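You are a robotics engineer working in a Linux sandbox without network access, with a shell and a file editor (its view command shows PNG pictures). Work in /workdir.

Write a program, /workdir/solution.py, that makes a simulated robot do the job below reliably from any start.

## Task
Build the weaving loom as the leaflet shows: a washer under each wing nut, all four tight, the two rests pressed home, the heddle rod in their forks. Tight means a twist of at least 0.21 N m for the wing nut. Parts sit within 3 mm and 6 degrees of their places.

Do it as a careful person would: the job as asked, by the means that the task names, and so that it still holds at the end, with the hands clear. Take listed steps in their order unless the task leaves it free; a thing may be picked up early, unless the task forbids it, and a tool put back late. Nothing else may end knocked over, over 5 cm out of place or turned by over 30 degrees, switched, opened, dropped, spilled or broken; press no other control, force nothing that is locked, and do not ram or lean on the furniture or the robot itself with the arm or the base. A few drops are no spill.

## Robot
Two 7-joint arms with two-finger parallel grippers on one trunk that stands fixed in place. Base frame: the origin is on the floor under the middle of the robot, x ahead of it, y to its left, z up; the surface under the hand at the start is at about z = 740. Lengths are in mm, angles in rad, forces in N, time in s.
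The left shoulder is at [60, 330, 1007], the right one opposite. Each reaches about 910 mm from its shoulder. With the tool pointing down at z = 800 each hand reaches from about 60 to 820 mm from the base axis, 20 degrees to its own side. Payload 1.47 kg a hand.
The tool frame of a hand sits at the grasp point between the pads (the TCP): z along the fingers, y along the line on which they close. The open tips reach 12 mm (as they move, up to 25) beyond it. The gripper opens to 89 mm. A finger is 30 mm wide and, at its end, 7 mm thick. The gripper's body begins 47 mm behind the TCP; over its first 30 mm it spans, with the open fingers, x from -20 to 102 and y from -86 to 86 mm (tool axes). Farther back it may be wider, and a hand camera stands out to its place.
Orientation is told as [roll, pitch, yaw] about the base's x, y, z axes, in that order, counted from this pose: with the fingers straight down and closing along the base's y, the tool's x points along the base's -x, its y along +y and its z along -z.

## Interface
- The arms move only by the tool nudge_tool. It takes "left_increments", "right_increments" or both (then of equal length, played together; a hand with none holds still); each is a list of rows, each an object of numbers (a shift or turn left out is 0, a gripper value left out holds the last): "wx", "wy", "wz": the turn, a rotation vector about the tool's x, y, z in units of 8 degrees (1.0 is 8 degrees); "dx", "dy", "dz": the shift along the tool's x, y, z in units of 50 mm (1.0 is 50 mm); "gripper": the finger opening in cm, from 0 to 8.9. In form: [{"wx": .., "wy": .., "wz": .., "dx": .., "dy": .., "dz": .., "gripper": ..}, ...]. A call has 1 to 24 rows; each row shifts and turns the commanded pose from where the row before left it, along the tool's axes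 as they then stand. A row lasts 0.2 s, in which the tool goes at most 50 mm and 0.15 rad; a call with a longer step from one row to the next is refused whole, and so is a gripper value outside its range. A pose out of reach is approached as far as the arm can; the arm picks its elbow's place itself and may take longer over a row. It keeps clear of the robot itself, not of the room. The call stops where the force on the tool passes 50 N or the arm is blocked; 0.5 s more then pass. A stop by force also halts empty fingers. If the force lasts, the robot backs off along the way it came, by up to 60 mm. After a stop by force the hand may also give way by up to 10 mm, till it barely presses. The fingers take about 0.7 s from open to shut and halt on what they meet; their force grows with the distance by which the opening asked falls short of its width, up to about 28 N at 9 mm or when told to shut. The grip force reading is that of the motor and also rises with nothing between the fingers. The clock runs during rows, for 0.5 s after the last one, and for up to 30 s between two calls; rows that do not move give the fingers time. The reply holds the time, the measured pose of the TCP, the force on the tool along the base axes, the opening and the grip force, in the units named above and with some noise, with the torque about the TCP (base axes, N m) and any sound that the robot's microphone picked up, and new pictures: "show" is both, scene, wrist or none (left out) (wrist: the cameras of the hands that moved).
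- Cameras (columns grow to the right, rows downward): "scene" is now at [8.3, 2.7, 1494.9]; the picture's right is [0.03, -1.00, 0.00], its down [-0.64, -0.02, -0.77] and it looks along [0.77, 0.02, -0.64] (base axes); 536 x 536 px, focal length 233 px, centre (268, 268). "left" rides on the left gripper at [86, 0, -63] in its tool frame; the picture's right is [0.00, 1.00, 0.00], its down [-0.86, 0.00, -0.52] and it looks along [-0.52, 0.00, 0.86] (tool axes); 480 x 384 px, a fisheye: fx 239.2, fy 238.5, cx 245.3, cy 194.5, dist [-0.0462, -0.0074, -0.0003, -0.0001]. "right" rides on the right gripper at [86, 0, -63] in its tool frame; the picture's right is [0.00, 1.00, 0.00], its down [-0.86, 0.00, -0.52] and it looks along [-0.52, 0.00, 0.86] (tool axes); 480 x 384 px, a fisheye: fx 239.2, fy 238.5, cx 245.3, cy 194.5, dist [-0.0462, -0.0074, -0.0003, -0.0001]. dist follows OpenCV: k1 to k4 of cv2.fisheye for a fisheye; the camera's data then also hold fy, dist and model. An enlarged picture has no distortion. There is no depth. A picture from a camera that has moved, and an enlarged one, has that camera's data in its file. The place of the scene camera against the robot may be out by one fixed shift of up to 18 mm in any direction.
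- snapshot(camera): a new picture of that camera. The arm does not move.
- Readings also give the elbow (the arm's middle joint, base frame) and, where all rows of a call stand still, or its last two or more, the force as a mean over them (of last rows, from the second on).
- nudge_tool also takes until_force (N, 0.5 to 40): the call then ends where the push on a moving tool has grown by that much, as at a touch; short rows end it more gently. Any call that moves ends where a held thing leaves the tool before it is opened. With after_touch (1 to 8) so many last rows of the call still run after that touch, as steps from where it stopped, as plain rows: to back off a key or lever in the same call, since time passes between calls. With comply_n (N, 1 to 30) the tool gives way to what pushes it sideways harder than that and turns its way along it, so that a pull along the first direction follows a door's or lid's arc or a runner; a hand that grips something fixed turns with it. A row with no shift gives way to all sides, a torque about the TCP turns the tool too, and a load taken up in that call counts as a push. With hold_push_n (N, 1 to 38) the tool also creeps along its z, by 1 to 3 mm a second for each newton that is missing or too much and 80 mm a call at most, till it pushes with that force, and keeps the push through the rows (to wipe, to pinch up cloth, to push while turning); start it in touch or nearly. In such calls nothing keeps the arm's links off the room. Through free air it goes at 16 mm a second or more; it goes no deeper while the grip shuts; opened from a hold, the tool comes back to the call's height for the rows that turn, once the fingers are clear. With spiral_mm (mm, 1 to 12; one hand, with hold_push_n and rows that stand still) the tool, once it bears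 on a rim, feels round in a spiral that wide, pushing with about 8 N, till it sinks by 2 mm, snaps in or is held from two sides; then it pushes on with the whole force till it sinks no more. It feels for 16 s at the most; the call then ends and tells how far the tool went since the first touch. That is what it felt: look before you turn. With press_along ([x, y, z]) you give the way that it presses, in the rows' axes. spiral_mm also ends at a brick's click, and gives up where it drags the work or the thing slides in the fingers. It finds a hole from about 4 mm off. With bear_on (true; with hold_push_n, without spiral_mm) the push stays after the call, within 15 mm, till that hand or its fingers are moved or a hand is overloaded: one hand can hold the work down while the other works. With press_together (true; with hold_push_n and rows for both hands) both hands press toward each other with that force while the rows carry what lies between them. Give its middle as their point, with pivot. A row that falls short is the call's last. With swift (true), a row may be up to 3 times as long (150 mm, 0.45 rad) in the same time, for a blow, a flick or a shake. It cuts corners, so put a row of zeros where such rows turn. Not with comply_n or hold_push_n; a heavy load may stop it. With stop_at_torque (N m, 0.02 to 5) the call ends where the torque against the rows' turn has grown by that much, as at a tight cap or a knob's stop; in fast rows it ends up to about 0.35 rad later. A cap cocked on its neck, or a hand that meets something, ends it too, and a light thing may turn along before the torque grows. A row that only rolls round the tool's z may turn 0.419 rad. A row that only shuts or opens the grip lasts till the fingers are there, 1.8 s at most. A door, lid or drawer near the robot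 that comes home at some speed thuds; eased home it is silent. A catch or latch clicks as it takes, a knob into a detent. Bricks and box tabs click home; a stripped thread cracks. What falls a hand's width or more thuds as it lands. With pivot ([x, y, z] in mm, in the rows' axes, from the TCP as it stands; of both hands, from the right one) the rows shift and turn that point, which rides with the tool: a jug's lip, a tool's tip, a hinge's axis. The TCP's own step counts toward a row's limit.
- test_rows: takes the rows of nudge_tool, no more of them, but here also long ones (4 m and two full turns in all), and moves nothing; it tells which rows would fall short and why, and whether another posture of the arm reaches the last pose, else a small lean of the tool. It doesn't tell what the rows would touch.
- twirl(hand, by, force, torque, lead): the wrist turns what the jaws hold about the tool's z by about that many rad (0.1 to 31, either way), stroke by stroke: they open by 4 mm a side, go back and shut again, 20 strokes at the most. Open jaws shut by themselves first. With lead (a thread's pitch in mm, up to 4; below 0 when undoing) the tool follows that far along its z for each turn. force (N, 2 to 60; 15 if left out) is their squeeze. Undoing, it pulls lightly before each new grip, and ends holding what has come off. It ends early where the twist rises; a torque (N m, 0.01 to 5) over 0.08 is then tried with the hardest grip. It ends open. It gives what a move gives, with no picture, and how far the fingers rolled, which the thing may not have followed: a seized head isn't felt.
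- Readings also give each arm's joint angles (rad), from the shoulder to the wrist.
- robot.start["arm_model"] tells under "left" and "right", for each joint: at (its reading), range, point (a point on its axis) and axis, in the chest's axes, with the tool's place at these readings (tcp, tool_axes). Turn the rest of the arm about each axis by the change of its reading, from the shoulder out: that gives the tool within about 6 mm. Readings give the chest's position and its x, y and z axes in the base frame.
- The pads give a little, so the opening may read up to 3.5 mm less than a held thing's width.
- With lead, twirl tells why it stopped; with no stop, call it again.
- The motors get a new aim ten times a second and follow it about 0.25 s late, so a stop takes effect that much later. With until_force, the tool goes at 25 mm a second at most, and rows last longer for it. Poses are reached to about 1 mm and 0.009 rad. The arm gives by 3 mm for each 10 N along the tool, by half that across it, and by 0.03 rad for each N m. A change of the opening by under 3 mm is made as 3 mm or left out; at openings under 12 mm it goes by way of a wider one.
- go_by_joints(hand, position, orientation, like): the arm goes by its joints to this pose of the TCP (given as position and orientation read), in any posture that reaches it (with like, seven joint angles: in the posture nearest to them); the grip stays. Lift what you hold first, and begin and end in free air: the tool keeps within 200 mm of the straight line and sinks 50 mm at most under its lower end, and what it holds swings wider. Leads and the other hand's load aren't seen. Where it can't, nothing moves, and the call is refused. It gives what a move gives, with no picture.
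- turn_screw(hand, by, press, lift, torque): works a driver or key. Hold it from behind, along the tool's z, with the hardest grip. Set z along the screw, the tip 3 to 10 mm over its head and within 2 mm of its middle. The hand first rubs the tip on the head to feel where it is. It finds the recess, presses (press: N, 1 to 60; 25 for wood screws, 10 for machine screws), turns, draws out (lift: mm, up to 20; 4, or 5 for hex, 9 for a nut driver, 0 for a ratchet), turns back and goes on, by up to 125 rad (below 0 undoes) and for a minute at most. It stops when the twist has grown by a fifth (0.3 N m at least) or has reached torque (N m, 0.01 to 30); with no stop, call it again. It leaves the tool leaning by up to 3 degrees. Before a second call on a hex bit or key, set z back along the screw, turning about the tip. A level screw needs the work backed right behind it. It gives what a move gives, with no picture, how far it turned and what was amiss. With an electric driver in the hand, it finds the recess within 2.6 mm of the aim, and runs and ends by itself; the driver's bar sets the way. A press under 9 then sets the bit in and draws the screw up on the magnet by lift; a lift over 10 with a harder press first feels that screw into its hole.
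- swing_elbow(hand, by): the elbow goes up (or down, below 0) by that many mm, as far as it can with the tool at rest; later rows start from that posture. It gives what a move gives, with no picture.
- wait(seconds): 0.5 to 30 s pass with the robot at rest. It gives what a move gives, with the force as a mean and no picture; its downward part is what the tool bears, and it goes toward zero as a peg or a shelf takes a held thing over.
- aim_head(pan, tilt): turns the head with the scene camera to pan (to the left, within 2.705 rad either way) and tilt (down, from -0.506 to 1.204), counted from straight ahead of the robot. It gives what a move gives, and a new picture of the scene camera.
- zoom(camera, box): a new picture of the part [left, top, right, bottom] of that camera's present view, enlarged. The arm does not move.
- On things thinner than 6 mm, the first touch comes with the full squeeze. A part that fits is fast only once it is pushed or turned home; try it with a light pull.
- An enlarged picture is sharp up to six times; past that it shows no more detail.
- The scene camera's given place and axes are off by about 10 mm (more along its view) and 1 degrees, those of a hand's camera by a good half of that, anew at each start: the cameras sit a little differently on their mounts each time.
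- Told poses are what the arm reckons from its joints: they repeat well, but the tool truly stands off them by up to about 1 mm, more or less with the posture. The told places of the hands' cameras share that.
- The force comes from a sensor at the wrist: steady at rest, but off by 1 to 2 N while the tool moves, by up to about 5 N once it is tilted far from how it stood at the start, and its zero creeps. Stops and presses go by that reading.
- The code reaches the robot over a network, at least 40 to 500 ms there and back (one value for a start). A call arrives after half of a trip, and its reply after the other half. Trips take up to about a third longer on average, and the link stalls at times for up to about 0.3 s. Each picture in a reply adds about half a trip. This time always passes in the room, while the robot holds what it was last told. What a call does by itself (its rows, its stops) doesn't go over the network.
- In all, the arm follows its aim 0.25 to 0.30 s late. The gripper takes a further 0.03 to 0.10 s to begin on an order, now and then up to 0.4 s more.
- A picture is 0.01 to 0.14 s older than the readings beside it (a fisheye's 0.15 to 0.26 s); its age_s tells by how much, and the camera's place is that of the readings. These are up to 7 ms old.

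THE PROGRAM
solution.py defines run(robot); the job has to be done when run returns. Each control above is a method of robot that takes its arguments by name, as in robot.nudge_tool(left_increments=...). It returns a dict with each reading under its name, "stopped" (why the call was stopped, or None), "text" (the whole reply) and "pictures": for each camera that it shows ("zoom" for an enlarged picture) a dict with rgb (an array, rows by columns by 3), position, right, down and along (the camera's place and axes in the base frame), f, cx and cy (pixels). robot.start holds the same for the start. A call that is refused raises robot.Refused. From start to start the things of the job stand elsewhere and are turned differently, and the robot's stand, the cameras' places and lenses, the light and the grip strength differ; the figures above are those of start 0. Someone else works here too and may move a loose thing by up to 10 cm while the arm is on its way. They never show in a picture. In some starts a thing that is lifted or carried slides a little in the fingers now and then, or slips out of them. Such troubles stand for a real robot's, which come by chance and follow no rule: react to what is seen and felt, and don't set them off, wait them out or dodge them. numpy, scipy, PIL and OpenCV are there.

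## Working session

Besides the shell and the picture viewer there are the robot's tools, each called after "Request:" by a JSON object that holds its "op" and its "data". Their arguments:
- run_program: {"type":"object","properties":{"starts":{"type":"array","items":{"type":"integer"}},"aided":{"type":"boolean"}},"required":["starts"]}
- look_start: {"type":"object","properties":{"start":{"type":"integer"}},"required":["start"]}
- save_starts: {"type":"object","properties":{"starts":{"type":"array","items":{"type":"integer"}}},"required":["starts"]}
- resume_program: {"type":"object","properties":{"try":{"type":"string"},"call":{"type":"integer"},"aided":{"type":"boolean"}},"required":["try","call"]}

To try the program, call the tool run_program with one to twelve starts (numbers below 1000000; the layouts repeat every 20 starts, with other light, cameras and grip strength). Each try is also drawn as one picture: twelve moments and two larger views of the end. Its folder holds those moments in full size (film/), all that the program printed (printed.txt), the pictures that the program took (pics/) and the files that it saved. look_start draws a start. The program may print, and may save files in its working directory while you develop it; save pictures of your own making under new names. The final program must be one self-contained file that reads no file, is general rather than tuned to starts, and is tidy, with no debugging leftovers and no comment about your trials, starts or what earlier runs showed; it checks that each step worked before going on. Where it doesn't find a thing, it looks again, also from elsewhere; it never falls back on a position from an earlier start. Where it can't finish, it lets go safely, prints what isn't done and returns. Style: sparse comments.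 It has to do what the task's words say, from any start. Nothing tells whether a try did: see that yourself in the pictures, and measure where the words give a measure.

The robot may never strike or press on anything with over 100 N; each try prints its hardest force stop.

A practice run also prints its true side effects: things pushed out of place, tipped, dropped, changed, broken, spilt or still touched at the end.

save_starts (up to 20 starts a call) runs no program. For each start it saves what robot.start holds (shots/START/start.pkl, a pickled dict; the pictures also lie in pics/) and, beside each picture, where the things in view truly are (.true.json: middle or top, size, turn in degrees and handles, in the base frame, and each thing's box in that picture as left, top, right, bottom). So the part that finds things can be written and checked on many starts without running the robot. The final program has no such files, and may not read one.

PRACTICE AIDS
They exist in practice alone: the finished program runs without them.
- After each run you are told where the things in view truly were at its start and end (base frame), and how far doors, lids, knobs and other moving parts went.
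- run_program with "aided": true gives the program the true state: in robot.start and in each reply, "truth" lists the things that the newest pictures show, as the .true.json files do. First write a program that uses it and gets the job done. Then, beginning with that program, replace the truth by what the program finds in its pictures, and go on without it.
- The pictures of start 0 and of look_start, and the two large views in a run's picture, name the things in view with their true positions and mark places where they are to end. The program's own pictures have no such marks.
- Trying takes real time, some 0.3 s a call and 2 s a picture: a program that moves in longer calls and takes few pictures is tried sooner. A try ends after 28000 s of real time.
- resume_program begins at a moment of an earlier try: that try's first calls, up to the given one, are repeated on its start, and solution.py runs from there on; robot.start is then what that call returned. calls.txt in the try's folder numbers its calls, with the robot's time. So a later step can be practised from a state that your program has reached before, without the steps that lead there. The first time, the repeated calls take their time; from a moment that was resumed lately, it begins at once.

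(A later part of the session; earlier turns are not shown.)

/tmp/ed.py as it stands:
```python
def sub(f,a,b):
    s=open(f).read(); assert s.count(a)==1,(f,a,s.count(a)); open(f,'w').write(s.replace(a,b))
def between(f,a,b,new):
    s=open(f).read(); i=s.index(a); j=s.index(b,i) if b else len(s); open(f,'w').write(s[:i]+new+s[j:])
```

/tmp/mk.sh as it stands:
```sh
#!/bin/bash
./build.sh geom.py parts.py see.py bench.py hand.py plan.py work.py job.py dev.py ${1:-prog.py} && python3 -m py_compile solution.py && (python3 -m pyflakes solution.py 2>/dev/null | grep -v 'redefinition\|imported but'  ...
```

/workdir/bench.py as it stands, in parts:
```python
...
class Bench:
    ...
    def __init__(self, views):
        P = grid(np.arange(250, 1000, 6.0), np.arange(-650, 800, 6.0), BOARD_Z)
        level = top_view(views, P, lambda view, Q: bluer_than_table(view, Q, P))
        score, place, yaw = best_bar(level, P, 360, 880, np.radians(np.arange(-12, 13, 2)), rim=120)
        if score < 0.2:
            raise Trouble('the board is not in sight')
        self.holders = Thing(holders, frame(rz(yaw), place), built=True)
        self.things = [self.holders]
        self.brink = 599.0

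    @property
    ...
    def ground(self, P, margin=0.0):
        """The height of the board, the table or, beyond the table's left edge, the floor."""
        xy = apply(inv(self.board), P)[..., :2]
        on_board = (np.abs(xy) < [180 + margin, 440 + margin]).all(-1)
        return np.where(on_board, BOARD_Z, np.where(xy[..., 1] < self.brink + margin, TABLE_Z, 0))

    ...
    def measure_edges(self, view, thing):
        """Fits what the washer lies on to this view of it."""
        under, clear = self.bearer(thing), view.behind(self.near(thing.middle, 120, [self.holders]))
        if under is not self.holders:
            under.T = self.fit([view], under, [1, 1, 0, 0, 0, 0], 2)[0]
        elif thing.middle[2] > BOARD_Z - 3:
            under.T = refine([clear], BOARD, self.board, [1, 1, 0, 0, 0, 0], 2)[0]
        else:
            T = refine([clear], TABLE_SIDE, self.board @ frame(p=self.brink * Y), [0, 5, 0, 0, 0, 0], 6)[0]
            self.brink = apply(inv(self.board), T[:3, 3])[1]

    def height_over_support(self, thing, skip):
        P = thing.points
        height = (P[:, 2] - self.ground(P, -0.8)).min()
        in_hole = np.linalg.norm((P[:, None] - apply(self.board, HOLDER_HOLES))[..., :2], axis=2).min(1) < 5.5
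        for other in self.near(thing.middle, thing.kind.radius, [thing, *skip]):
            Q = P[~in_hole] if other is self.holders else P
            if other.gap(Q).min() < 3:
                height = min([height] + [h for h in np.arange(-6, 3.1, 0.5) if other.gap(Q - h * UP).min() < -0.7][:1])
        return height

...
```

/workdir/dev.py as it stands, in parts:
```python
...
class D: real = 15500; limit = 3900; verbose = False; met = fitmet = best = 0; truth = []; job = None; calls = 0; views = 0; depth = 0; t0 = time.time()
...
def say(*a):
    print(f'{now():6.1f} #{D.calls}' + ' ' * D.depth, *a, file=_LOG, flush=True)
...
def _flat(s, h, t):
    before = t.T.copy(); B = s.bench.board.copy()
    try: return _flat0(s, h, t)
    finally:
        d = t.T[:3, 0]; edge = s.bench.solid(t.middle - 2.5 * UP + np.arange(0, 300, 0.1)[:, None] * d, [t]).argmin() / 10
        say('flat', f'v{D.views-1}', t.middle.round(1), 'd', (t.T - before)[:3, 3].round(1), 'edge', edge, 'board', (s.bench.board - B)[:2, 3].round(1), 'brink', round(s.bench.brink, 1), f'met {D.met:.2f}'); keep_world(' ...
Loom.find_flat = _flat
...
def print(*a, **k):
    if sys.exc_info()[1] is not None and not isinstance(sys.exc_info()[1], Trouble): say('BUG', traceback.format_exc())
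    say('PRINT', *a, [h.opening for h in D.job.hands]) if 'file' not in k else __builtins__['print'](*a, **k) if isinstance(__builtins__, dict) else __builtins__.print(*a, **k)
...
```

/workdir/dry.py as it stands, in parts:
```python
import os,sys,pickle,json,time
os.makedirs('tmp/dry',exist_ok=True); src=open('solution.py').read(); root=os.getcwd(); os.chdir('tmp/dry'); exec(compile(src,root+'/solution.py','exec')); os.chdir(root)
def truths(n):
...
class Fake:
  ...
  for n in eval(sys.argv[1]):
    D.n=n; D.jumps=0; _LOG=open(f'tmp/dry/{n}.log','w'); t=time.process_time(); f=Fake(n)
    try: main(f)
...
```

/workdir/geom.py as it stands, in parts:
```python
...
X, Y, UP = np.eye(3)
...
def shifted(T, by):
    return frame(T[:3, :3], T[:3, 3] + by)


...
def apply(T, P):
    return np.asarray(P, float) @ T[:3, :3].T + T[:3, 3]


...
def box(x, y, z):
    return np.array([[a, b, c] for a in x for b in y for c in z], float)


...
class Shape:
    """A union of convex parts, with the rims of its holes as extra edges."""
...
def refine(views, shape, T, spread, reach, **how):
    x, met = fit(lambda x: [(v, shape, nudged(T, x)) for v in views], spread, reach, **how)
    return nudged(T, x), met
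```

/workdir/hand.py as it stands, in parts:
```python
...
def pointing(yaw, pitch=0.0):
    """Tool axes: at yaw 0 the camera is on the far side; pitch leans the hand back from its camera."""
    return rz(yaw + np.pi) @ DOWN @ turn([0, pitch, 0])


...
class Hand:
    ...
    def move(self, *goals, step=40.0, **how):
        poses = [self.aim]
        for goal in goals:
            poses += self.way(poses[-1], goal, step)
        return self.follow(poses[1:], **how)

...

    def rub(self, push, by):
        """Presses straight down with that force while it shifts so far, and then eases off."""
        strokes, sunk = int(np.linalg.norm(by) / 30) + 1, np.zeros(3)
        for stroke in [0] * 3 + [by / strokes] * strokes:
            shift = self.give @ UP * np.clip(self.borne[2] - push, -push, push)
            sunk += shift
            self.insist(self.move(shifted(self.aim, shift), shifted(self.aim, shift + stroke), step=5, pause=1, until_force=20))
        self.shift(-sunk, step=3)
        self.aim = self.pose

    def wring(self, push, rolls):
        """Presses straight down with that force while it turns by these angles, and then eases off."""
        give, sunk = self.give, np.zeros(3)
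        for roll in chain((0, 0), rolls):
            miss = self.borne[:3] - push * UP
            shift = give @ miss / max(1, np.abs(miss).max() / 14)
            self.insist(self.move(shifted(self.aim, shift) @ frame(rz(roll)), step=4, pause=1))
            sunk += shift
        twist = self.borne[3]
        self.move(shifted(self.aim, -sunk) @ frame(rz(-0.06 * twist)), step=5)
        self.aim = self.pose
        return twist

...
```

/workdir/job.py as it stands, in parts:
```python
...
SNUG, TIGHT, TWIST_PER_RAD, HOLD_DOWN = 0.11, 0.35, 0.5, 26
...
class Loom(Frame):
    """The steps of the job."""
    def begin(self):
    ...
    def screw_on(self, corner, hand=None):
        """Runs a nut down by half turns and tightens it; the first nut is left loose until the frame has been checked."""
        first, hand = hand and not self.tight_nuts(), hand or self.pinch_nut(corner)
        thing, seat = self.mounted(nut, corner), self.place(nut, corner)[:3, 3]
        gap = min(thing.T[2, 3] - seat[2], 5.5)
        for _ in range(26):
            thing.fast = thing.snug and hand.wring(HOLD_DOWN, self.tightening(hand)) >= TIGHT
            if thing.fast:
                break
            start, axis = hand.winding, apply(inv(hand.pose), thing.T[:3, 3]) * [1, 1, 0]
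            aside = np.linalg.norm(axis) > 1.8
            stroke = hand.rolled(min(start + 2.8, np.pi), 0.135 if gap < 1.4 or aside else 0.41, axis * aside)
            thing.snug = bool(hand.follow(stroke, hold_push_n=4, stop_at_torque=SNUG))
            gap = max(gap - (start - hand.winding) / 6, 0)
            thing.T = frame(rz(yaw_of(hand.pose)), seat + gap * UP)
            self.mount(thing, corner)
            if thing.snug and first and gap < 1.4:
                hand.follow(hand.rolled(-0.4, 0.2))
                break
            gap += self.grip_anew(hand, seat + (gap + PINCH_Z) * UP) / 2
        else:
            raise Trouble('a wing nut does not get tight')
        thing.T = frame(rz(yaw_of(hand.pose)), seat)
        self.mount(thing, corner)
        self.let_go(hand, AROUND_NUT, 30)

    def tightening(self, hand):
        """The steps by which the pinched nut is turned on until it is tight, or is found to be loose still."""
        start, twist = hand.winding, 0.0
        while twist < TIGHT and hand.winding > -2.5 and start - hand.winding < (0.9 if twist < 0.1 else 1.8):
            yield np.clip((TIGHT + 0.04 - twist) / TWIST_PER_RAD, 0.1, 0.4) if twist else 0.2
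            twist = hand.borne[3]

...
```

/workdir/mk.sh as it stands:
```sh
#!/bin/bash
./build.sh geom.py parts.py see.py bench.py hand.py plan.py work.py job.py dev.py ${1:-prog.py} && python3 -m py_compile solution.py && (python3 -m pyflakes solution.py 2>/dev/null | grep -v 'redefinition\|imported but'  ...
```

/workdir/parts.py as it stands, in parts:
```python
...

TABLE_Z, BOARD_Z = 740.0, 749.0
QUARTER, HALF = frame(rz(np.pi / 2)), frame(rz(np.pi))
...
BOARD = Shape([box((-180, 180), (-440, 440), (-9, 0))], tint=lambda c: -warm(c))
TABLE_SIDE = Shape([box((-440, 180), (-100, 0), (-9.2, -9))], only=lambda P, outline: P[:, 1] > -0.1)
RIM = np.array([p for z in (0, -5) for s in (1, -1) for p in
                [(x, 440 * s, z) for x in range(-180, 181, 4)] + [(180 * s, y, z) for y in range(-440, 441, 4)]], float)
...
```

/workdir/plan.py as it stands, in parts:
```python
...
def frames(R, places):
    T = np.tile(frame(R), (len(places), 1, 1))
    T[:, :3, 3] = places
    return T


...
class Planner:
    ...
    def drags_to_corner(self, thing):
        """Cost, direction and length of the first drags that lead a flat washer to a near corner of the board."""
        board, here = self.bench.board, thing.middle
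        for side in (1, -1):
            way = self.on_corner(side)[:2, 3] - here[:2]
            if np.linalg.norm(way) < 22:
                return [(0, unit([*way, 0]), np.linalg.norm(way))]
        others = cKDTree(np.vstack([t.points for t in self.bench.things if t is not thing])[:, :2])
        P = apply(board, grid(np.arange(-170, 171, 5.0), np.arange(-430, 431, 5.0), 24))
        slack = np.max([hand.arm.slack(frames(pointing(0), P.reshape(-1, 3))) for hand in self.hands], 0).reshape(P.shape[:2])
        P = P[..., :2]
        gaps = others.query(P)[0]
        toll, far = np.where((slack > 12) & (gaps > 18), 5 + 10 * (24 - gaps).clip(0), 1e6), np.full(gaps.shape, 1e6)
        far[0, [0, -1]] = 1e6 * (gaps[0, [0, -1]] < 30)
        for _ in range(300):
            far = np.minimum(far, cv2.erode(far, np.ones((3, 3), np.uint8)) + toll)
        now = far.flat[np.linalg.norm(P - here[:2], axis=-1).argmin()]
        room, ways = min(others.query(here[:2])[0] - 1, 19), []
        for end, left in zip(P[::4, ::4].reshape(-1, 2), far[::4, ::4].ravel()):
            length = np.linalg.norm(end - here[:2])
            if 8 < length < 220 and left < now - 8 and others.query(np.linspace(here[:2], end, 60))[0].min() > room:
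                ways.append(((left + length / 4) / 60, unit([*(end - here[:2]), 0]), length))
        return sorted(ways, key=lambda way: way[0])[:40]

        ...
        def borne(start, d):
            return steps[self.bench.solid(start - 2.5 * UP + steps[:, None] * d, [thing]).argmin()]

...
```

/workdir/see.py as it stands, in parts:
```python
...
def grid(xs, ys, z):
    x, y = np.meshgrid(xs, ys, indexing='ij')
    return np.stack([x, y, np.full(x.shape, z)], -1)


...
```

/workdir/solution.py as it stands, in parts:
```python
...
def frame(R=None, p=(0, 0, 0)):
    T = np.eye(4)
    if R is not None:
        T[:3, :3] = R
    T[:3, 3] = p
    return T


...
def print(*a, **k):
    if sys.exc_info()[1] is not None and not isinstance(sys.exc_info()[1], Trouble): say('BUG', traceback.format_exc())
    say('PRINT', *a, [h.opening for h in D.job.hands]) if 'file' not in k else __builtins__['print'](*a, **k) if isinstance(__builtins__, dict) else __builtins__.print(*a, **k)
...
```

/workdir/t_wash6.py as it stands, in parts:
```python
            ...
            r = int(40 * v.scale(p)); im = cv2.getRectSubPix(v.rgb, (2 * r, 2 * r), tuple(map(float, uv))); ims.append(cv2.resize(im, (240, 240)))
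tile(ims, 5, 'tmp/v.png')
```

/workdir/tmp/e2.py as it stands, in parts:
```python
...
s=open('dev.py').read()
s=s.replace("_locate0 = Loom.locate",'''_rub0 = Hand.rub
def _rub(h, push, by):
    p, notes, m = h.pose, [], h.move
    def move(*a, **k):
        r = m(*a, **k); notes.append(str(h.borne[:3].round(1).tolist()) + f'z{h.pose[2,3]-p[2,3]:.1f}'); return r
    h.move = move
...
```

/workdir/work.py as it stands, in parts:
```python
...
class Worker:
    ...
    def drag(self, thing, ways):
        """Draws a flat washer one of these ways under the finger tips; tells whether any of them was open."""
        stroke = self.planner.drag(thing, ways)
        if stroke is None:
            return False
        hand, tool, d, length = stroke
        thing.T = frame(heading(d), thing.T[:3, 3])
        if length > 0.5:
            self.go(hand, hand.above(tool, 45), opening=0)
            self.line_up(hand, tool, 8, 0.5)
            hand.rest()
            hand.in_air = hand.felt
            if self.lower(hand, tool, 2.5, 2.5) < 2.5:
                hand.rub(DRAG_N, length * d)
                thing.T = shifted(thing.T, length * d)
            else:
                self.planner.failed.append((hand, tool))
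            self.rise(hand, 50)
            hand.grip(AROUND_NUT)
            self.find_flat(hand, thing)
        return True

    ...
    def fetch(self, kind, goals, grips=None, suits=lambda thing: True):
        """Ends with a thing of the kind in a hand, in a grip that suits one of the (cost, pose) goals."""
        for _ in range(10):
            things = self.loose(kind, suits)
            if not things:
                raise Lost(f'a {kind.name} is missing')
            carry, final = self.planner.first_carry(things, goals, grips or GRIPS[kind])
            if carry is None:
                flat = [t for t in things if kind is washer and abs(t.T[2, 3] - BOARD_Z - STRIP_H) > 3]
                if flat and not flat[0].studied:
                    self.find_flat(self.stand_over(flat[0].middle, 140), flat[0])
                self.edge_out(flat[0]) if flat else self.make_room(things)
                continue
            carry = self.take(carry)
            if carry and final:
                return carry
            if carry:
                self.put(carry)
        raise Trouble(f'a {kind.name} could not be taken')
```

```bash
cd /workdir; python3 - <<'EOF'
from ed import *
between('hand.py', "    def rub(self", "    def wring(self", '''    def rub(self, push, by):
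        """Presses straight down with that force while it shifts so far or till it is stopped, and then eases off."""
        strokes, sunk = int(np.linalg.norm(by) / 30) + 1, np.zeros(3)
        for stroke in [0] * 3 + [by / strokes] * strokes:
            shift = self.give @ UP * np.clip(self.borne[2] - push, -push, push)
            sunk += shift
            if self.move(shifted(self.aim, shift), shifted(self.aim, shift + stroke), step=5, pause=1, until_force=20):
                return
        self.shift(-sunk, step=3)
        self.aim = self.pose

''')
sub('work.py', "                thing.T = shifted(thing.T, length * d)\n            else:", "                thing.T = shifted(thing.T, (hand.pose - tool)[:3, 3] * [1, 1, 0])\n            else:")
sub('work.py', "for _ in range(10):\n            things = self.loose", "for _ in range(16 if kind is washer else 10):\n            things = self.loose")
sub('plan.py', """        P = apply(board, grid(np.arange(-170, 171, 5.0), np.arange(-430, 431, 5.0), 24))
        slack = np.max([hand.arm.slack(frames(pointing(0), P.reshape(-1, 3))) for hand in self.hands], 0).reshape(P.shape[:2])
        P = P[..., :2]
        gaps = others.query(P)[0]
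        toll, far = np.where((slack > 12) & (gaps > 18), 5 + 10 * (24 - gaps).clip(0), 1e6), np.full(gaps.shape, 1e6)
""", """        cells = grid(np.arange(-170, 171, 5.0), np.arange(-430, 431, 5.0), 24)
        tools, P = frames(pointing(0), apply(board, cells.reshape(-1, 3))), apply(board, cells)[..., :2]
        gaps, inset = others.query(P)[0], ([180, 440] - np.abs(cells[..., :2])).min(-1)
        usable = (gaps > 18) & (np.max([hand.arm.slack(tools) for hand in self.hands], 0).reshape(gaps.shape) > 12)
        toll, far = np.where(usable, 5 + 10 * (24 - gaps).clip(0) + (30 - inset).clip(0), 1e6), np.full(gaps.shape, 1e6)
""")
sub('bench.py', "        self.brink = 599.0\n", "")
sub('bench.py', "xy[..., 1] < self.brink + margin", "xy[..., 1] < TABLE_LEFT + margin")
between('bench.py', "        else:\n            T = refine([clear], TABLE_SIDE", "\n    def height_over_support", "")
sub('parts.py', "TABLE_SIDE = Shape([box((-440, 180), (-100, 0), (-9.2, -9))], only=lambda P, outline: P[:, 1] > -0.1)\n", "")
sub('parts.py', "TABLE_Z, BOARD_Z = 740.0, 749.0", "TABLE_Z, BOARD_Z, TABLE_LEFT = 740.0, 749.0, 600.0")
sub('dev.py', ", 'brink', round(s.bench.brink, 1)", "")
sub('dev.py', "if sys.exc_info()[1] is not None and not isinstance(sys.exc_info()[1], Trouble): say(", "if 'file' not in k and sys.exc_info()[1] is not None and not isinstance(sys.exc_info()[1], Trouble): say(")
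EOF
sed -n 70,82p bench.py; ./mk.sh; mkdir -p tmp/dry; (timeout 560 python3 dry.py "[0,2,4,6,8,10,12,14,16,18]" > tmp/o1 2>&1 &  timeout 560 python3 dry.py "[1,3,5,7,9,11,13,15,17,19]" > tmp/o2 2>&1 &) ; cat geom.py
```

```text
        """Fits what the washer lies on to this view of it."""
        under, clear = self.bearer(thing), view.behind(self.near(thing.middle, 120, [self.holders]))
        if under is not self.holders:
            under.T = self.fit([view], under, [1, 1, 0, 0, 0, 0], 2)[0]
        elif thing.middle[2] > BOARD_Z - 3:
            under.T = refine([clear], BOARD, self.board, [1, 1, 0, 0, 0, 0], 2)[0]

    def height_over_support(self, thing, skip):
        P = thing.points
        height = (P[:, 2] - self.ground(P, -0.8)).min()
        in_hole = np.linalg.norm((P[:, None] - apply(self.board, HOLDER_HOLES))[..., :2], axis=2).min(1) < 5.5
        for other in self.near(thing.middle, thing.kind.radius, [thing, *skip]):
            Q = P[~in_hole] if other is self.holders else P
from copy import copy
import numpy as np
import cv2
from scipy.spatial import ConvexHull, cKDTree
from scipy.spatial.transform import Rotation as Rot

X, Y, UP = np.eye(3)


class Trouble(Exception):
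    pass


class Lost(Trouble):
    pass


class Refusal(Trouble):
    pass


MISHAPS = Trouble, ValueError, IndexError, cv2.error


def unit(v):
    v = np.asarray(v, float)
    return v / (np.linalg.norm(v, axis=-1, keepdims=True) + 1e-12)


def turn(vec):
    return Rot.from_rotvec(vec).as_matrix()


def rz(a):
    return turn([0, 0, a])


def yaw_of(T):
    return np.arctan2(T[1, 0], T[0, 0])


def heading(along):
    """Level axes with x that way."""
    return rz(np.arctan2(along[1], along[0]))


def angle_of(R):
    return np.arccos(np.clip((np.trace(R) - 1) / 2, -1, 1))


def frame(R=None, p=(0, 0, 0)):
    T = np.eye(4)
    if R is not None:
        T[:3, :3] = R
    T[:3, 3] = p
    return T


def shifted(T, by):
    return frame(T[:3, :3], T[:3, 3] + by)


def inv(T):
    return frame(T[:3, :3].T, -T[:3, :3].T @ T[:3, 3])


def apply(T, P):
    return np.asarray(P, float) @ T[:3, :3].T + T[:3, 3]


def wrap(a, period=2 * np.pi):
    return (a + period / 2) % period - period / 2


def box(x, y, z):
    return np.array([[a, b, c] for a in x for b in y for c in z], float)


def ring(r, z, x=0.0, y=0.0, n=32):
    a = np.arange(n) * 2 * np.pi / n
    return np.stack([x + r * np.cos(a), y + r * np.sin(a), np.full(n, float(z))], 1)


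def lathe(profile, x=0.0, y=0.0, n=32):
    return np.vstack([ring(r, z, x, y, n) for r, z in profile])


def prism(outline_xz, half_y):
    return np.array([[x, s * half_y, z] for x, z in outline_xz for s in (-1, 1)], float)


class Shape:
    """A union of convex parts, with the rims of its holes as extra edges."""

    def __init__(self, parts, rims=(), tint=None, only=None):
        self.tint, self.only = tint, only
        self.parts = [np.asarray(p, float) for p in parts]
        self.planes, edges, n1, n2, owner = [], [], [], [], []
        first = 0
        for k, p in enumerate(self.parts):
            hull = ConvexHull(p)
            eq = hull.equations
            self.planes.append(eq[np.unique(eq.round(5), axis=0, return_index=True)[1]])
            for f, (tri, near) in enumerate(zip(hull.simplices, hull.neighbors)):
                for c, g in enumerate(near):
                    if g > f and eq[f, :3] @ eq[g, :3] < 0.9999:
                        edges.append(first + np.delete(tri, c))
                        n1.append(eq[f, :3]), n2.append(eq[g, :3]), owner.append(k)
            first += len(p)
        for pts, normal in rims:
            for i in range(len(pts)):
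                edges.append([first + i, first + (i + 1) % len(pts)])
                n1.append(normal), n2.append(normal), owner.append(-1)
            first += len(pts)
        self.V = np.vstack(self.parts + [pts for pts, _ in rims])
        self.E, self.owner = np.array(edges), np.array(owner)
        self.n1, self.n2 = np.array(n1, float), np.array(n2, float)
        self.sharp = ((self.n1 * self.n2).sum(1) < 0.8) | (self.owner < 0)
        self.centres = np.array([p.mean(0) for p in self.parts] + [np.zeros(3)])
        self.radii = np.array([np.linalg.norm(p - p.mean(0), axis=1).max() for p in self.parts])

    def blocks(self, eye, P, reach=1.0, grow=-0.03):
        """Which of the lines from eye to P, cut off at that share of their length, pass through it."""
        hit, towards = np.zeros(len(P), bool), self.centres[:-1] - eye
        close = (towards ** 2).sum(1) - (unit(P - eye) @ towards.T) ** 2 < (self.radii + 2 * abs(grow)) ** 2
        for k in np.flatnonzero(close.any(0)):
            eq, rays = self.planes[k], close[:, k]
            start = eq[:, :3] @ eye + eq[:, 3] - grow
            rate = (P[rays] - eye) @ eq[:, :3].T
            t = -start / np.where(np.abs(rate) < 1e-9, 1e-9, rate)
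            enter = np.where(rate < 0, t, 0).max(1)
            leave = np.where(rate >= 0, t, reach).min(1)
            hit[rays] |= enter < np.minimum(leave, reach)
        return hit

    def surface(self, spacing):
        """Points on its sharp edges and over its faces."""
        rng, points = np.random.default_rng(0), [self.V]
        for a, b in self.V[self.E[self.sharp]]:
            points.append(np.linspace(a, b, int(np.linalg.norm(b - a) / spacing * 2) + 2))
        for part in self.parts:
            corners = part[ConvexHull(part).simplices]
            area = np.linalg.norm(np.cross(corners[:, 1] - corners[:, 0], corners[:, 2] - corners[:, 0]), axis=1) / 2
            faces = rng.choice(len(area), int(area.sum() / spacing ** 2), p=area / area.sum())
            points.append(np.einsum('ni,nij->nj', rng.dirichlet([1, 1, 1], len(faces)), corners[faces]))
        return np.vstack(points)

    def gap(self, P):
        """A lower bound on the distance of each point from it; below 0 inside."""
        return np.min([(P @ eq[:, :3].T + eq[:, 3]).max(1) for eq in self.planes], 0)


class View:
    """A picture with its camera; fix is the camera's true pose in its told frame."""

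    def __init__(self, pic, fix=np.eye(4), cast=(0, 0)):
        self.rgb, self.cast = np.asarray(pic['rgb']), cast
        axes = np.stack([pic['right'], pic['down'], pic['along']], 1)
        self.told = frame(Rot.from_matrix(axes).as_matrix(), pic['position'])
        self.T = self.told @ fix
        self.f = np.array([pic['f'], pic.get('fy', pic['f'])])
        self.c = np.array([pic['cx'], pic['cy']]) - 0.5
        self.k = np.asarray(pic['dist']) if pic.get('model') == 'fisheye' else None
        self.size = np.array(self.rgb.shape[1::-1])
        self.smooth = cv2.GaussianBlur(self.rgb.astype(np.float32), (0, 0), 0.8)
        self.hidden_by, self.margin = [], 1.5

    def behind(self, things):
        """The same view, told that these things may hide others."""
        view = copy(self)
        view.hidden_by = self.hidden_by + [(t.kind.shape, t.T) for t in things]
        return view

    def hues(self, uv):
        """Red over green and green over blue at these pixels, as logarithms, less those of the board."""
        return -np.diff(np.log(sample(self.smooth, uv) + 6), axis=-1) - self.cast

    def bend(self, t):
        return t * (1 + sum(k * t ** (2 * i + 2) for i, k in enumerate(self.k)))

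    def pixels(self, Q):
        if self.k is None:
            return self.c + self.f * Q[..., :2] / np.maximum(Q[..., 2:], 1e-3)
        r = np.linalg.norm(Q[..., :2], axis=-1, keepdims=True) + 1e-9
        return self.c + self.f * Q[..., :2] / r * self.bend(np.minimum(np.arctan2(r, Q[..., 2:]), 1.5))

    def project(self, P):
        return self.pixels(apply(inv(self.T), P))

    def rays(self, uv):
        q = (np.asarray(uv, float) - self.c) / self.f
        if self.k is not None:
            r = np.linalg.norm(q, axis=-1, keepdims=True) + 1e-9
            t = np.linspace(0, 1.5, 300)
            q = q / r * np.tan(np.interp(r, self.bend(t), t))
        return unit(np.concatenate([q, np.ones_like(q[..., :1])], -1)) @ self.T[:3, :3].T

    def on_plane(self, uv, z):
        d = self.rays(uv)
        return self.T[:3, 3] + d * (z - self.T[2, 3]) / np.minimum(d[..., 2:], -1e-3)

    def inside(self, uv, margin=2):
        return ((uv > margin) & (uv < self.size - 1 - margin)).all(-1)

    def sees(self, P):
        ok, eye = self.inside(self.project(P)), self.T[:3, 3]
        for k, (shape, T) in enumerate(self.hidden_by):
            back, ends = inv(T), P[ok] + 3 * (k > 0) * unit(eye - P[ok])
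            ok[ok] = ~shape.blocks(apply(back, eye), apply(back, ends), grow=self.margin)
        return ok

    def scale(self, P):
        """Pixels per mm at P."""
        q = apply(inv(self.T), P)
        return self.f[0] / (q[2] if self.k is None else np.linalg.norm(q))


def sample(image, uv):
    flat = uv.reshape(-1, 2).astype(np.float32)
    rows = np.zeros((-(-len(flat) // 1024) * 1024, 2), np.float32)
    rows[:len(flat)] = flat
    out = cv2.remap(image, rows.reshape(-1, 1024, 2), None, cv2.INTER_LINEAR, borderMode=cv2.BORDER_REPLICATE)
    return out.reshape(len(rows), -1)[:len(flat)].reshape(uv.shape[:-1] + image.shape[2:])


def edge_points(view, shape, T, step=5.0, creases=True):
    """Points on the edges of the shape that the view shows: edge, share along it, picture normal, on the outline."""
    eye = apply(inv(T), view.T[:3, 3])
    A, B = shape.V[shape.E[:, 0]], shape.V[shape.E[:, 1]]
    to_eye = unit(eye - A)
    f1, f2 = (shape.n1 * to_eye).sum(1), (shape.n2 * to_eye).sum(1)
    border = (f1 > 0) != (f2 > 0)
    crease = shape.sharp & (np.minimum(f1, f2) > 0.2) & ((shape.owner < 0) | creases)
    e = np.flatnonzero(border | crease)
    length = np.linalg.norm(view.project(apply(T, A[e])) - view.project(apply(T, B[e])), axis=1)
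    count = np.minimum(length, 1500) / step
    marks = np.cumsum(count)
    at = np.arange(0.5, marks[-1]) if len(e) else np.zeros(0)
    k = np.searchsorted(marks, at)
    e, t = e[k], 1 - (marks[k] - at) / count[k]
    P = A[e] + t[:, None] * (B[e] - A[e])
    raised = P + (shape.owner[e] < 0)[:, None] * shape.n1[e]
    keep = view.sees(apply(T, P))
    keep[keep] = ~shape.blocks(eye, raised[keep])
    e, t, P = e[keep], t[keep], P[keep]
    uv = view.project(apply(T, P))
    along = unit(view.project(apply(T, P + 0.1 * unit(B[e] - A[e]))) - uv)
    normal = np.stack([along[:, 1], -along[:, 0]], 1)
    outward = view.project(apply(T, P + 0.1 * unit(P - shape.centres[shape.owner[e]]))) - uv
    normal *= np.where((normal * outward).sum(1) < 0, -1, 1)[:, None]
    outline = border[e] & ~shape.blocks(eye, P, reach=3.0)
    keep = np.ones(len(P), bool) if shape.only is None else shape.only(P, outline)
    return e[keep], t[keep], P[keep], uv[keep], normal[keep], outline[keep]


def find_edges(view, uv, normal, outline, reach, tint=None):
    """The offset along each normal to the picture's edge, and that edge's weight."""
    s = np.arange(-reach - 1.5, reach + 1.51, 0.5)
    along = np.stack([-normal[:, 1], normal[:, 0]], 1)
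    at = uv[:, None, None] + s[None, :, None, None] * normal[:, None, None] \
        + np.array([-1.5, 0, 1.5])[None, None, :, None] * along[:, None, None]
    colour = sample(view.smooth, at).mean(2)
    slope = np.linalg.norm(colour[:, 2:] - colour[:, :-2], axis=2)
    score = slope / (colour[:, 1:-1].mean(2) + 40)
    if tint is not None:
        level = tint(colour)
        fall = np.pad(level[:, :-4] - level[:, 4:], ((0, 0), (1, 1)), 'edge')
        score = np.where(outline[:, None], score * np.clip(fall / 0.15, 0.02, 1), score)
    s = s[1:-1]
    peak = (slope[:, 1:-1] >= slope[:, :-2]) & (slope[:, 1:-1] > slope[:, 2:])
    best = (np.sqrt(score[:, 1:-1]) * peak * np.exp(-0.5 * (s[1:-1] / reach) ** 2)).argmax(1) + 1
    i = np.arange(len(uv))
    a, b, c = slope[i, best - 1], slope[i, best], slope[i, best + 1]
    shift = np.clip(0.25 * (a - c) / np.minimum(a - 2 * b + c, -1e-6), -0.5, 0.5)
    weight = np.clip((score[i, best] - 0.02) / 0.1, 0, 1) * peak[i, best - 1]
    return s[best] + shift, weight


def warm(c):
    return np.log((c[..., 0] + 8) / (c[..., 2] + 8))


def dark(c):
    return -np.log(c.mean(-1) + 8)


def nudged(T, x):
    """T shifted by x[:3] (mm) and turned about its own origin by x[3:6] (0.01 rad), both in the outer axes."""
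    return frame(turn(np.asarray(x[3:6]) / 100) @ T[:3, :3], T[:3, 3] + x[:3])


def fit(place, spread, reach, step=4.0, rounds=6, tinted=1.0):
    """Fits x, which starts at 0 with that spread, so that the shapes of place(x) meet the pictures' edges.

    place(x) lists (view, shape, pose); tinted is the share of the rounds that heed the shapes' colours.
    Returns x and the share of the edges that were met.
    """
    spread = np.maximum(np.asarray(spread, float), 1e-4)
    x = np.zeros(len(spread))
    met = 0.0
    for done in np.minimum(np.arange(rounds) / max(rounds - 2, 1), 1):
        found, total = [], 0.0
        for k, (view, shape, T) in enumerate(place(x)):
            P, uv, normal, outline = edge_points(view, shape, T, step)[2:]
            if len(P) < 4:
                continue
            wide = np.clip(reach * view.scale(apply(T, P.mean(0))), 2, 70) ** (1 - done) * 2 ** done
            offset, weight = find_edges(view, uv, normal, outline, wide, shape.tint if done < 1.01 * tinted else None)
            share = np.where(outline, 1.0, 0.5)
            found.append((k, P, uv + offset[:, None] * normal, normal, weight * share, np.full(len(P), wide / 4)))
            total += share.sum()
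        if not found:
            return x, 0.0
        weight, width = (np.concatenate([f[i] for f in found]) for i in (4, 5))

        def misses(x):
            items = place(x)
            return np.concatenate([((items[k][0].project(apply(items[k][2], P)) - at) * normal).sum(1)
                                   for k, P, at, normal, _, _ in found])

        r, x0 = misses(x), x.copy()
        J = np.stack([(misses(x + 1e-2 * e) - r) / 1e-2 for e in np.eye(len(x))], 1)
        for _ in range(6):
            now = r + J @ (x - x0)
            w = weight / (1 + (now / width) ** 2) / (3 * width) ** 2
            x = x - np.linalg.solve(J.T @ (w[:, None] * J) + np.diag(spread ** -2), J.T @ (w * now) + x / spread ** 2)
        met = (np.minimum(3 * weight, 1) * np.where(weight > 0, 1, 0) * (np.abs(r + J @ (x - x0)) < 1.3)).sum() / len(weight)
    return x, met


def refine(views, shape, T, spread, reach, **how):
    x, met = fit(lambda x: [(v, shape, nudged(T, x)) for v in views], spread, reach, **how)
    return nudged(T, x), met
```

```bash
cd /workdir; cat see.py
```

```text
from parts import *
from functools import lru_cache
from numpy.lib.stride_tricks import sliding_window_view

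CELLS = 20


def grid(xs, ys, z):
    x, y = np.meshgrid(xs, ys, indexing='ij')
    return np.stack([x, y, np.full(x.shape, z)], -1)


def silhouette(shape, uv, size):
    """The area that the shape covers, from the pixels of its corners."""
    mask, first = np.zeros(size[::-1], np.uint8), 0
    uv = np.int32(np.clip(uv, -4000, 4000) * 16)
    for part in shape.parts:
        cv2.fillConvexPoly(mask, cv2.convexHull(uv[first:first + len(part)]), 1, shift=4)
        first += len(part)
    return mask


def covered(view, items, uv, grow=1):
    """Which of these pixels show one of the (shape, pose) items."""
    mask = np.zeros(view.size[::-1], np.uint8)
    for shape, T in items:
        corners = apply(T, shape.V)
        if apply(inv(view.T), corners)[:, 2].min() > 5:
            mask |= silhouette(shape, view.project(corners), view.size)
    return sample(cv2.dilate(mask, np.ones((2 * grow + 1,) * 2, np.uint8)), uv) > 0


def evidence(view, kind, P, known):
    """For each point: 1 where the view shows the kind's colour, -1 where it shows another, 0 where it cannot tell."""
    uv = view.project(P)
    level = 2 * kind.colour(view.hues(uv)) - 1
    alike = covered(view, [(t.kind.shape, t.T) for t in known if t.kind.colour is kind.colour], uv, 2)
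    behind = covered(view, [(t.kind.shape, t.T) for t in known] + view.hidden_by[:1], uv)
    return np.float32(np.where(behind, np.maximum(level, 0), level) * (view.inside(uv) & ~alike))


def top_view(views, P, level):
    """A map over the points, each taken from the view that has it nearest and most in the middle."""
    out, best = np.full(P.shape[:2], -1, np.float32), np.zeros(P.shape[:2])
    for view in views:
        uv = view.project(P)
        worth = view.inside(uv) * (1.3 - np.abs(2 * uv / view.size - 1).max(-1)) / ((P - view.T[:3, 3]) ** 2).sum(-1) ** 2
        use = worth > best
        use[use] = ~covered(view, view.hidden_by[:1], uv[use]) if use.any() else False
        if use.any():
            out[use], best[use] = level(view, P[use]), worth[use]
    return out


def best_bar(level, P, length, width, yaws, rim=8.0):
    """Score, place and yaw of the rectangle that stands out most on the map."""
    cell = P[1, 0, 0] - P[0, 0, 0]
    n = int(np.hypot(length, width) / 2 + rim) // int(cell) + 1
    spread = grid(*[np.arange(-n, n + 1) * cell] * 2, 0)
    found = []
    for yaw in yaws:
        outside = (np.abs(spread @ rz(yaw))[..., :2] - [length / 2, width / 2]).max(-1)
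        inner, outer = outside < 0, (outside > 3) & (outside < 3 + rim)
        score = cv2.filter2D(level, -1, np.float32(inner / inner.sum() - 0.4 * outer / outer.sum()), borderType=cv2.BORDER_REPLICATE)
        found.append((score.max() / 1.4, P[np.unravel_index(score.argmax(), score.shape)], yaw))
    return max(found, key=lambda f: f[0])


@lru_cache(None)
def templates(kind):
    """The kind's silhouettes in all its turns, as a camera 200 mm away sees them."""
    i = np.arange(220) + 0.5
    tilt, around = np.arccos(1 - 2 * i / len(i)), np.pi * (1 + 5 ** 0.5) * i
    turns = np.concatenate([Rot.from_euler('ZYZ', np.stack([around, tilt, np.full(len(i), roll)], 1)).as_matrix()
                            for roll in np.arange(14) * np.pi / 14])
    masks = []
    for R in turns:
        corners = (kind.shape.V - kind.middle) @ R.T
        uv = corners[:, :2] * 200 / (200 + corners[:, 2:]) * CELLS / kind.radius + CELLS
        fine = silhouette(kind.shape, 2 * uv + 0.5, (4 * CELLS + 2,) * 2)
        masks.append(fine.reshape(2 * CELLS + 1, 2, -1, 2).sum((1, 3), dtype=np.uint8).ravel())
    return turns, np.array(masks)


def same_turn(A, B, within):
    return min(angle_of(A.T @ B), angle_of(A.T @ B @ rz(np.pi))) < within


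def match(view, kind, middle, known, slack=8.0, keep=10):
    """The poses near that point whose silhouettes best cover the kind's colour."""
    along = unit(middle - view.T[:3, 3])
    right = unit(np.cross(view.T[:3, 1], along))
    axes = np.stack([right, np.cross(along, right), along], 1)
    cell = kind.radius / CELLS
    n = int(slack / cell) + 1
    spread = grid(*[np.arange(-CELLS - n, CELLS + n + 1) * cell] * 2, 0).transpose(1, 0, 2)
    patch = evidence(view, kind, middle + spread @ axes.T, known)
    windows = sliding_window_view(patch, (2 * CELLS + 1,) * 2).reshape((2 * n + 1) ** 2, -1).T
    turns, masks = templates(kind)
    scores = np.vstack([np.float32(chunk) @ windows for chunk in np.array_split(masks, 8)])
    poses = []
    for k in np.argsort(-scores.max(1))[:400]:
        R = axes @ turns[k]
        if not any(same_turn(R, T[:3, :3], 0.4) for T in poses):
            row, column = divmod(scores[k].argmax(), 2 * n + 1)
            poses.append(frame(R, middle + axes @ [column - n, row - n, 0] * cell - R @ kind.middle))
            if len(poses) == keep:
                break
    return poses


def agreement(view, thing, known):
    """How well the thing's silhouette and the patch of its colour overlap, from 0 to 1."""
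    kind, eye = thing.kind, view.T[:3, 3]
    across = unit(np.cross(view.T[:3, 1], thing.middle - eye))
    axes = np.stack([across, unit(np.cross(thing.middle - eye, across)), np.zeros(3)])
    P = thing.middle + grid(*[np.linspace(-1.15, 1.15, 70) * kind.radius] * 2, 0) @ axes
    level = evidence(view, kind, P, known)
    inside = covered(view, [(kind.shape, thing.T)], view.project(P), 0)
    near = cv2.dilate(np.uint8(inside), np.ones((13, 13), np.uint8)) > 0
    hit, empty, left = level[inside].clip(0).sum(), -level[inside].clip(None, 0).sum(), level[near & ~inside].clip(0).sum()
    return hit / (hit + empty + 0.5 * left + 0.1 * inside.sum() + 1e-6)


def ring_map(view, P):
    """How much the two rims of a grey washer stand out around each point of the map."""
    cell = P[1, 0, 0] - P[0, 0, 0]
    uv = view.project(P)
    shade = np.log(sample(view.smooth, uv) + 15)
    r = np.linalg.norm(grid(*[np.arange(-int(13 / cell), int(13 / cell) + 1) * cell] * 2, 0), axis=-1)

    def step(a, b):
        return cv2.filter2D(shade, -1, np.float32(a / a.sum() - b / b.sum()))

    outer, inner = step((r > 7) & (r < 8.6), (r > 9.6) & (r < 11.2)), step((r > 3.9) & (r < 5.5), r < 2.8)
    body = np.float32((r > 4.2) & (r < 8.2))
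    mean = cv2.filter2D(shade, -1, body / body.sum())
    mottle = np.sqrt(np.maximum(cv2.filter2D(shade ** 2, -1, body / body.sum()) - mean ** 2, 0).sum(-1))
    grey = 1 - ramp(mean[..., 0] - mean[..., 2] - np.sum(view.cast), 0.42, 0.6)
    return np.minimum(np.linalg.norm(outer, axis=-1), np.linalg.norm(inner, axis=-1)) / (mottle + 0.05) * grey * view.inside(uv, 20)
```

```bash
cd /workdir; while pgrep -f dry.py >/dev/null; do sleep 5; done; cat tmp/o1 tmp/o2 | cut -c1-200
```

```text
left: 
0: t 1270 cpu 54 jumps 107 clasp:22 PRINT:1left: 
2: t 1257 cpu 49 jumps 99 clasp:22 PRINT:1left: 
4: t 1215 cpu 44 jumps 96 clasp:21 PRINT:1left: 
6: t 1208 cpu 36 jumps 85 clasp:21 PRINT:1left: 
8: t 1212 cpu 45 jumps 86 clasp:21 PRINT:1left: 
10: t 1247 cpu 47 jumps 99 clasp:21 pushed:1 PRINT:1left: 
12: t 1156 cpu 28 jumps 85 clasp:19 PRINT:1left: 
14: t 1219 cpu 30 jumps 97 clasp:20 PRINT:1left: 
16: t 1188 cpu 41 jumps 84 clasp:20 PRINT:1left: 
18: t 1196 cpu 43 jumps 95 clasp:20 PRINT:1left: 
1: t 1210 cpu 54 jumps 96 clasp:20 PRINT:1left: 
3: t 1213 cpu 48 jumps 89 clasp:21 PRINT:1left: 
5: t 1218 cpu 50 jumps 92 clasp:21 PRINT:1left: 
7: t 1286 cpu 52 jumps 99 clasp:22 pushed:1 PRINT:1left: 
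9: t 1254 cpu 66 jumps 98 clasp:22 PRINT:1left: 
11: t 1211 cpu 64 jumps 89 clasp:21 PRINT:1left: 
13: t 1240 cpu 46 jumps 99 clasp:21 PRINT:1left: 
15: t 1241 cpu 33 jumps 97 clasp:21 PRINT:1left: 
17: t 1172 cpu 23 jumps 91 clasp:19 PRINT:1left: 
19: t 1223 cpu 57 jumps 93 clasp:21 PRINT:1
```

```bash
cd /workdir; python3 - <<'EOF'
from ed import *
sub('job.py', """            thing.fast = thing.snug and hand.wring(HOLD_DOWN, self.tightening(hand)) >= TIGHT
            if thing.fast:
                break
""", """            twist = hand.wring(HOLD_DOWN, self.tightening(hand)) if thing.snug else 0
            thing.fast = twist >= TIGHT
            if thing.fast:
                print(f'Wing nut {corner + 1} is tight at {twist:.2f} N m.')
                break
""")
EOF
cat > final.py <<'EOF'
import re
HEAD = '''"""Builds the weaving loom: rails, beams, washers, wing nuts, rests and heddle rod, in the leaflet's order.

Parts are found by their colours and measured by fitting their edges in enlarged pictures of the hand cameras.
Lengths are in mm and angles in rad; a pose is a 4 x 4 matrix in the base frame.
"""
from collections import Counter, namedtuple
from copy import copy
from functools import lru_cache
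from itertools import chain, islice, product

import cv2
import numpy as np
from numpy.lib.stride_tricks import sliding_window_view
from scipy.spatial import ConvexHull, cKDTree
from scipy.spatial.transform import Rotation as Rot
'''
TITLES = dict(geom='Geometry and edge fitting', parts='The hand, the board and the parts', see='Finding things by colour', bench='The bench',
              hand='Arms and hands', plan='Planning grips and strokes', work='Handling things', job='The job')
out = HEAD
for name, title in TITLES.items():
    body = re.sub(r'(?m)^(from \S+ import .*|import .*)\n', '', open(name + '.py').read()).strip('\n')
    out += f'\n\n# {title}\n\n{body}\n'
open('solution.py', 'w').write(out)
EOF
./mk.sh; (W=0 timeout 200 python3 dry.py "[10,13]" ; W=4 timeout 200 python3 dry.py "[14]"; W=3 timeout 100 python3 dry.py "[1,2]") > tmp/o1 2>&1 & (W=8 timeout 200 python3 dry.py "[18]"; timeout 200 python3 dry.py "[17]") > tmp/o2 2>&1; wait; cat tmp/o1 tmp/o2; grep PRINT tmp/dry/17.log; python3 final.py; python3 -m pyflakes solution.py; python3 -m py_compile solution.py; wc solution.py; awk 'length>140' solution.py | wc -l; grep -n '#' solution.py; python3 - <<'EOF'
import re,ast
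s=open('/workdir/solution.py').read(); t=ast.parse(s)
names=[n.name for n in ast.walk(t) if isinstance(n,(ast.FunctionDef,ast.ClassDef))]+[x.id for n in t.body if isinstance(n,ast.Assign) for tt in n.targets for x in ast.walk(tt) if isinstance(x,ast.Name)]
print([n for n in names if len(re.findall(r'\b'+n+r'\b',s))<2])
EOF
```

```text
board ok at 233; corner ok at 347; corner ok at 449; 
10: t 449 cpu 5 jumps 22 clasp:6board ran out at 384; corner ran out at 728; corner ok at 1007; 
13: t 1007 cpu 36 jumps 41 clasp:6rail ok at 84; table ok at 230; rail ok at 314; 
14: t 314 cpu 9 jumps 22 clasp:7right ok at 252; board ok at 395; 
1: t 395 cpu 3 jumps 15 clasp:4 ARM NEAR:1right ok at 121; board failed at 190; 
2: t 190 cpu 6 jumps 15 clasp:3 PRINT:4frame ok at 133; inside ok at 360; 
18: t 360 cpu 25 jumps 25 clasp:8left: 
17: t 1172 cpu 25 jumps 91 clasp:19 PRINT:5 491.4 #0 PRINT Wing nut 1 is tight at 0.39 N m. [0.0, 40.8]
 660.0 #0 PRINT Wing nut 2 is tight at 0.39 N m. [89.0, 2.5]
 819.4 #0 PRINT Wing nut 3 is tight at 0.39 N m. [89.0, 2.5]
 969.9 #0 PRINT Wing nut 4 is tight at 0.39 N m. [89.0, 2.5]
1172.1 #0 PRINT The loom is built. [89.0, 41.0]
  2632  16448 130859 solution.py
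6
18:# Geometry and edge fitting
349:# The hand, the board and the parts
472:# Finding things by colour
612:# The bench
875:# Arms and hands
1240:# Planning grips and strokes
1588:# Handling things
1975:# The job
['run']
python3.13: No module named pyflakes
```

```bash
cd /workdir; grep -E 'RESULT|PRINT|FLAT|flat|clasp' tmp/dry/13.log | cut -c1-100 | head -n 22;  grep -E 'RESULT|PRINT|FLAT|flat|clasp|make' tmp/dry/2.log | cut -c1-100 | tail -n 14; ./mk.sh; cat > t_dbg.py <<'EOF'
import sys; sys.argv=['x']; __name__='dbg'
exec(open('dry.py').read())
im=np.full((2*400,1250,3),255,np.uint8)
for i,n in enumerate((13,2)):
    D.n=n; _LOG=open('tmp/dry/x.log','w'); f=Fake(n); j=Loom(f); j.begin()
    px=lambda P:np.int32(np.c_[750-P[:,1],400*i+ (860-P[:,0])*0.95])
    for p in px(apply(j.bench.board,RIM)): cv2.circle(im,tuple(map(int,p)),1,(200,0,0),-1)
    for t in j.bench.things:
        for p in px(t.points): cv2.circle(im,tuple(map(int,p)),1,(0,120,200),-1)
    P=np.array([[float(x) for x in l.split('[')[1].split(']')[0].split()] for l in open(f'tmp/dry/{n}.log') if ' flat [' in l][:14])
    for k,p in enumerate(px(P)): cv2.circle(im,tuple(map(int,p)),9,(0,0,0),1); cv2.putText(im,str(k),(int(p[0])+8,int(p[1])),0,0.5,(0,0,255))
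cv2.imwrite('tmp/v.png',im)
EOF
python3 t_dbg.py
```

```text
  13.1 #0 clasp <[518. -75. 757.] left c0.2 w18+14 p0/r0->p0 [589. 350. 757.]>
  33.1 #0 FLAT [589. 350. 749.]
  38.3 #0 flat [589.  350.  749.8]
  73.1 #0  flat [709.  340.  749.8]
 105.0 #0  flat [729.  400.  749.8]
 147.7 #0  flat [569.  480.  749.8]
 171.3 #0  flat [544.  480.  749.8]
 197.9 #0  flat [569.  480.  749.8]
 224.5 #0  flat [544.  480.  749.8]
 251.1 #0  flat [569.  480.  749.8]
 277.7 #0  flat [544.  480.  749.8]
 304.3 #0  flat [569.  480.  749.8]
 330.8 #0  flat [544.  480.  749.8]
 357.4 #0  flat [569.  480.  749.8]
 384.0 #0  flat [544.  480.  749.8]
 384.0 #0 RESULT board ran out
 390.1 #0 clasp <[578. -75. 757.] left c0.2 w18+14 p0/r0->p0 [509. 550. 757.]>
 410.2 #0 FLAT [509. 550. 749.]
 435.2 #0  flat [569.  480.  749.8]
 461.8 #0  flat [544.  480.  749.8]
 488.4 #0  flat [569.  480.  749.8]
 514.9 #0  flat [544.  480.  749.8]
  95.4 #0  clasp <[460.  30. 750.] left c5.9 w16+16 p0/r0->p0 [519. -75. 757.]>
 121.3 #0 RESULT right ok
 123.3 #0 clasp <[519. -75. 757.] left c0.3 w18+14 p0/r0->p0 [549. 310. 757.]>
 144.5 #0 FLAT [549. 310. 749.]
 150.0 #0 flat [549.  310.  749.8]
 150.0 #0  make_room ..
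 189.8 #0 PRINT there is no way to take a washer [89.0, 89.0]
 189.8 #0  make_room ..
 189.8 #0 PRINT there is no way to take a washer [89.0, 89.0]
 189.8 #0  make_room ..
 189.8 #0 PRINT there is no way to take a washer [89.0, 89.0]
 189.8 #0  make_room ..
 189.8 #0 PRINT there is no way to take a washer [89.0, 89.0]
 189.8 #0 RESULT board failed
```

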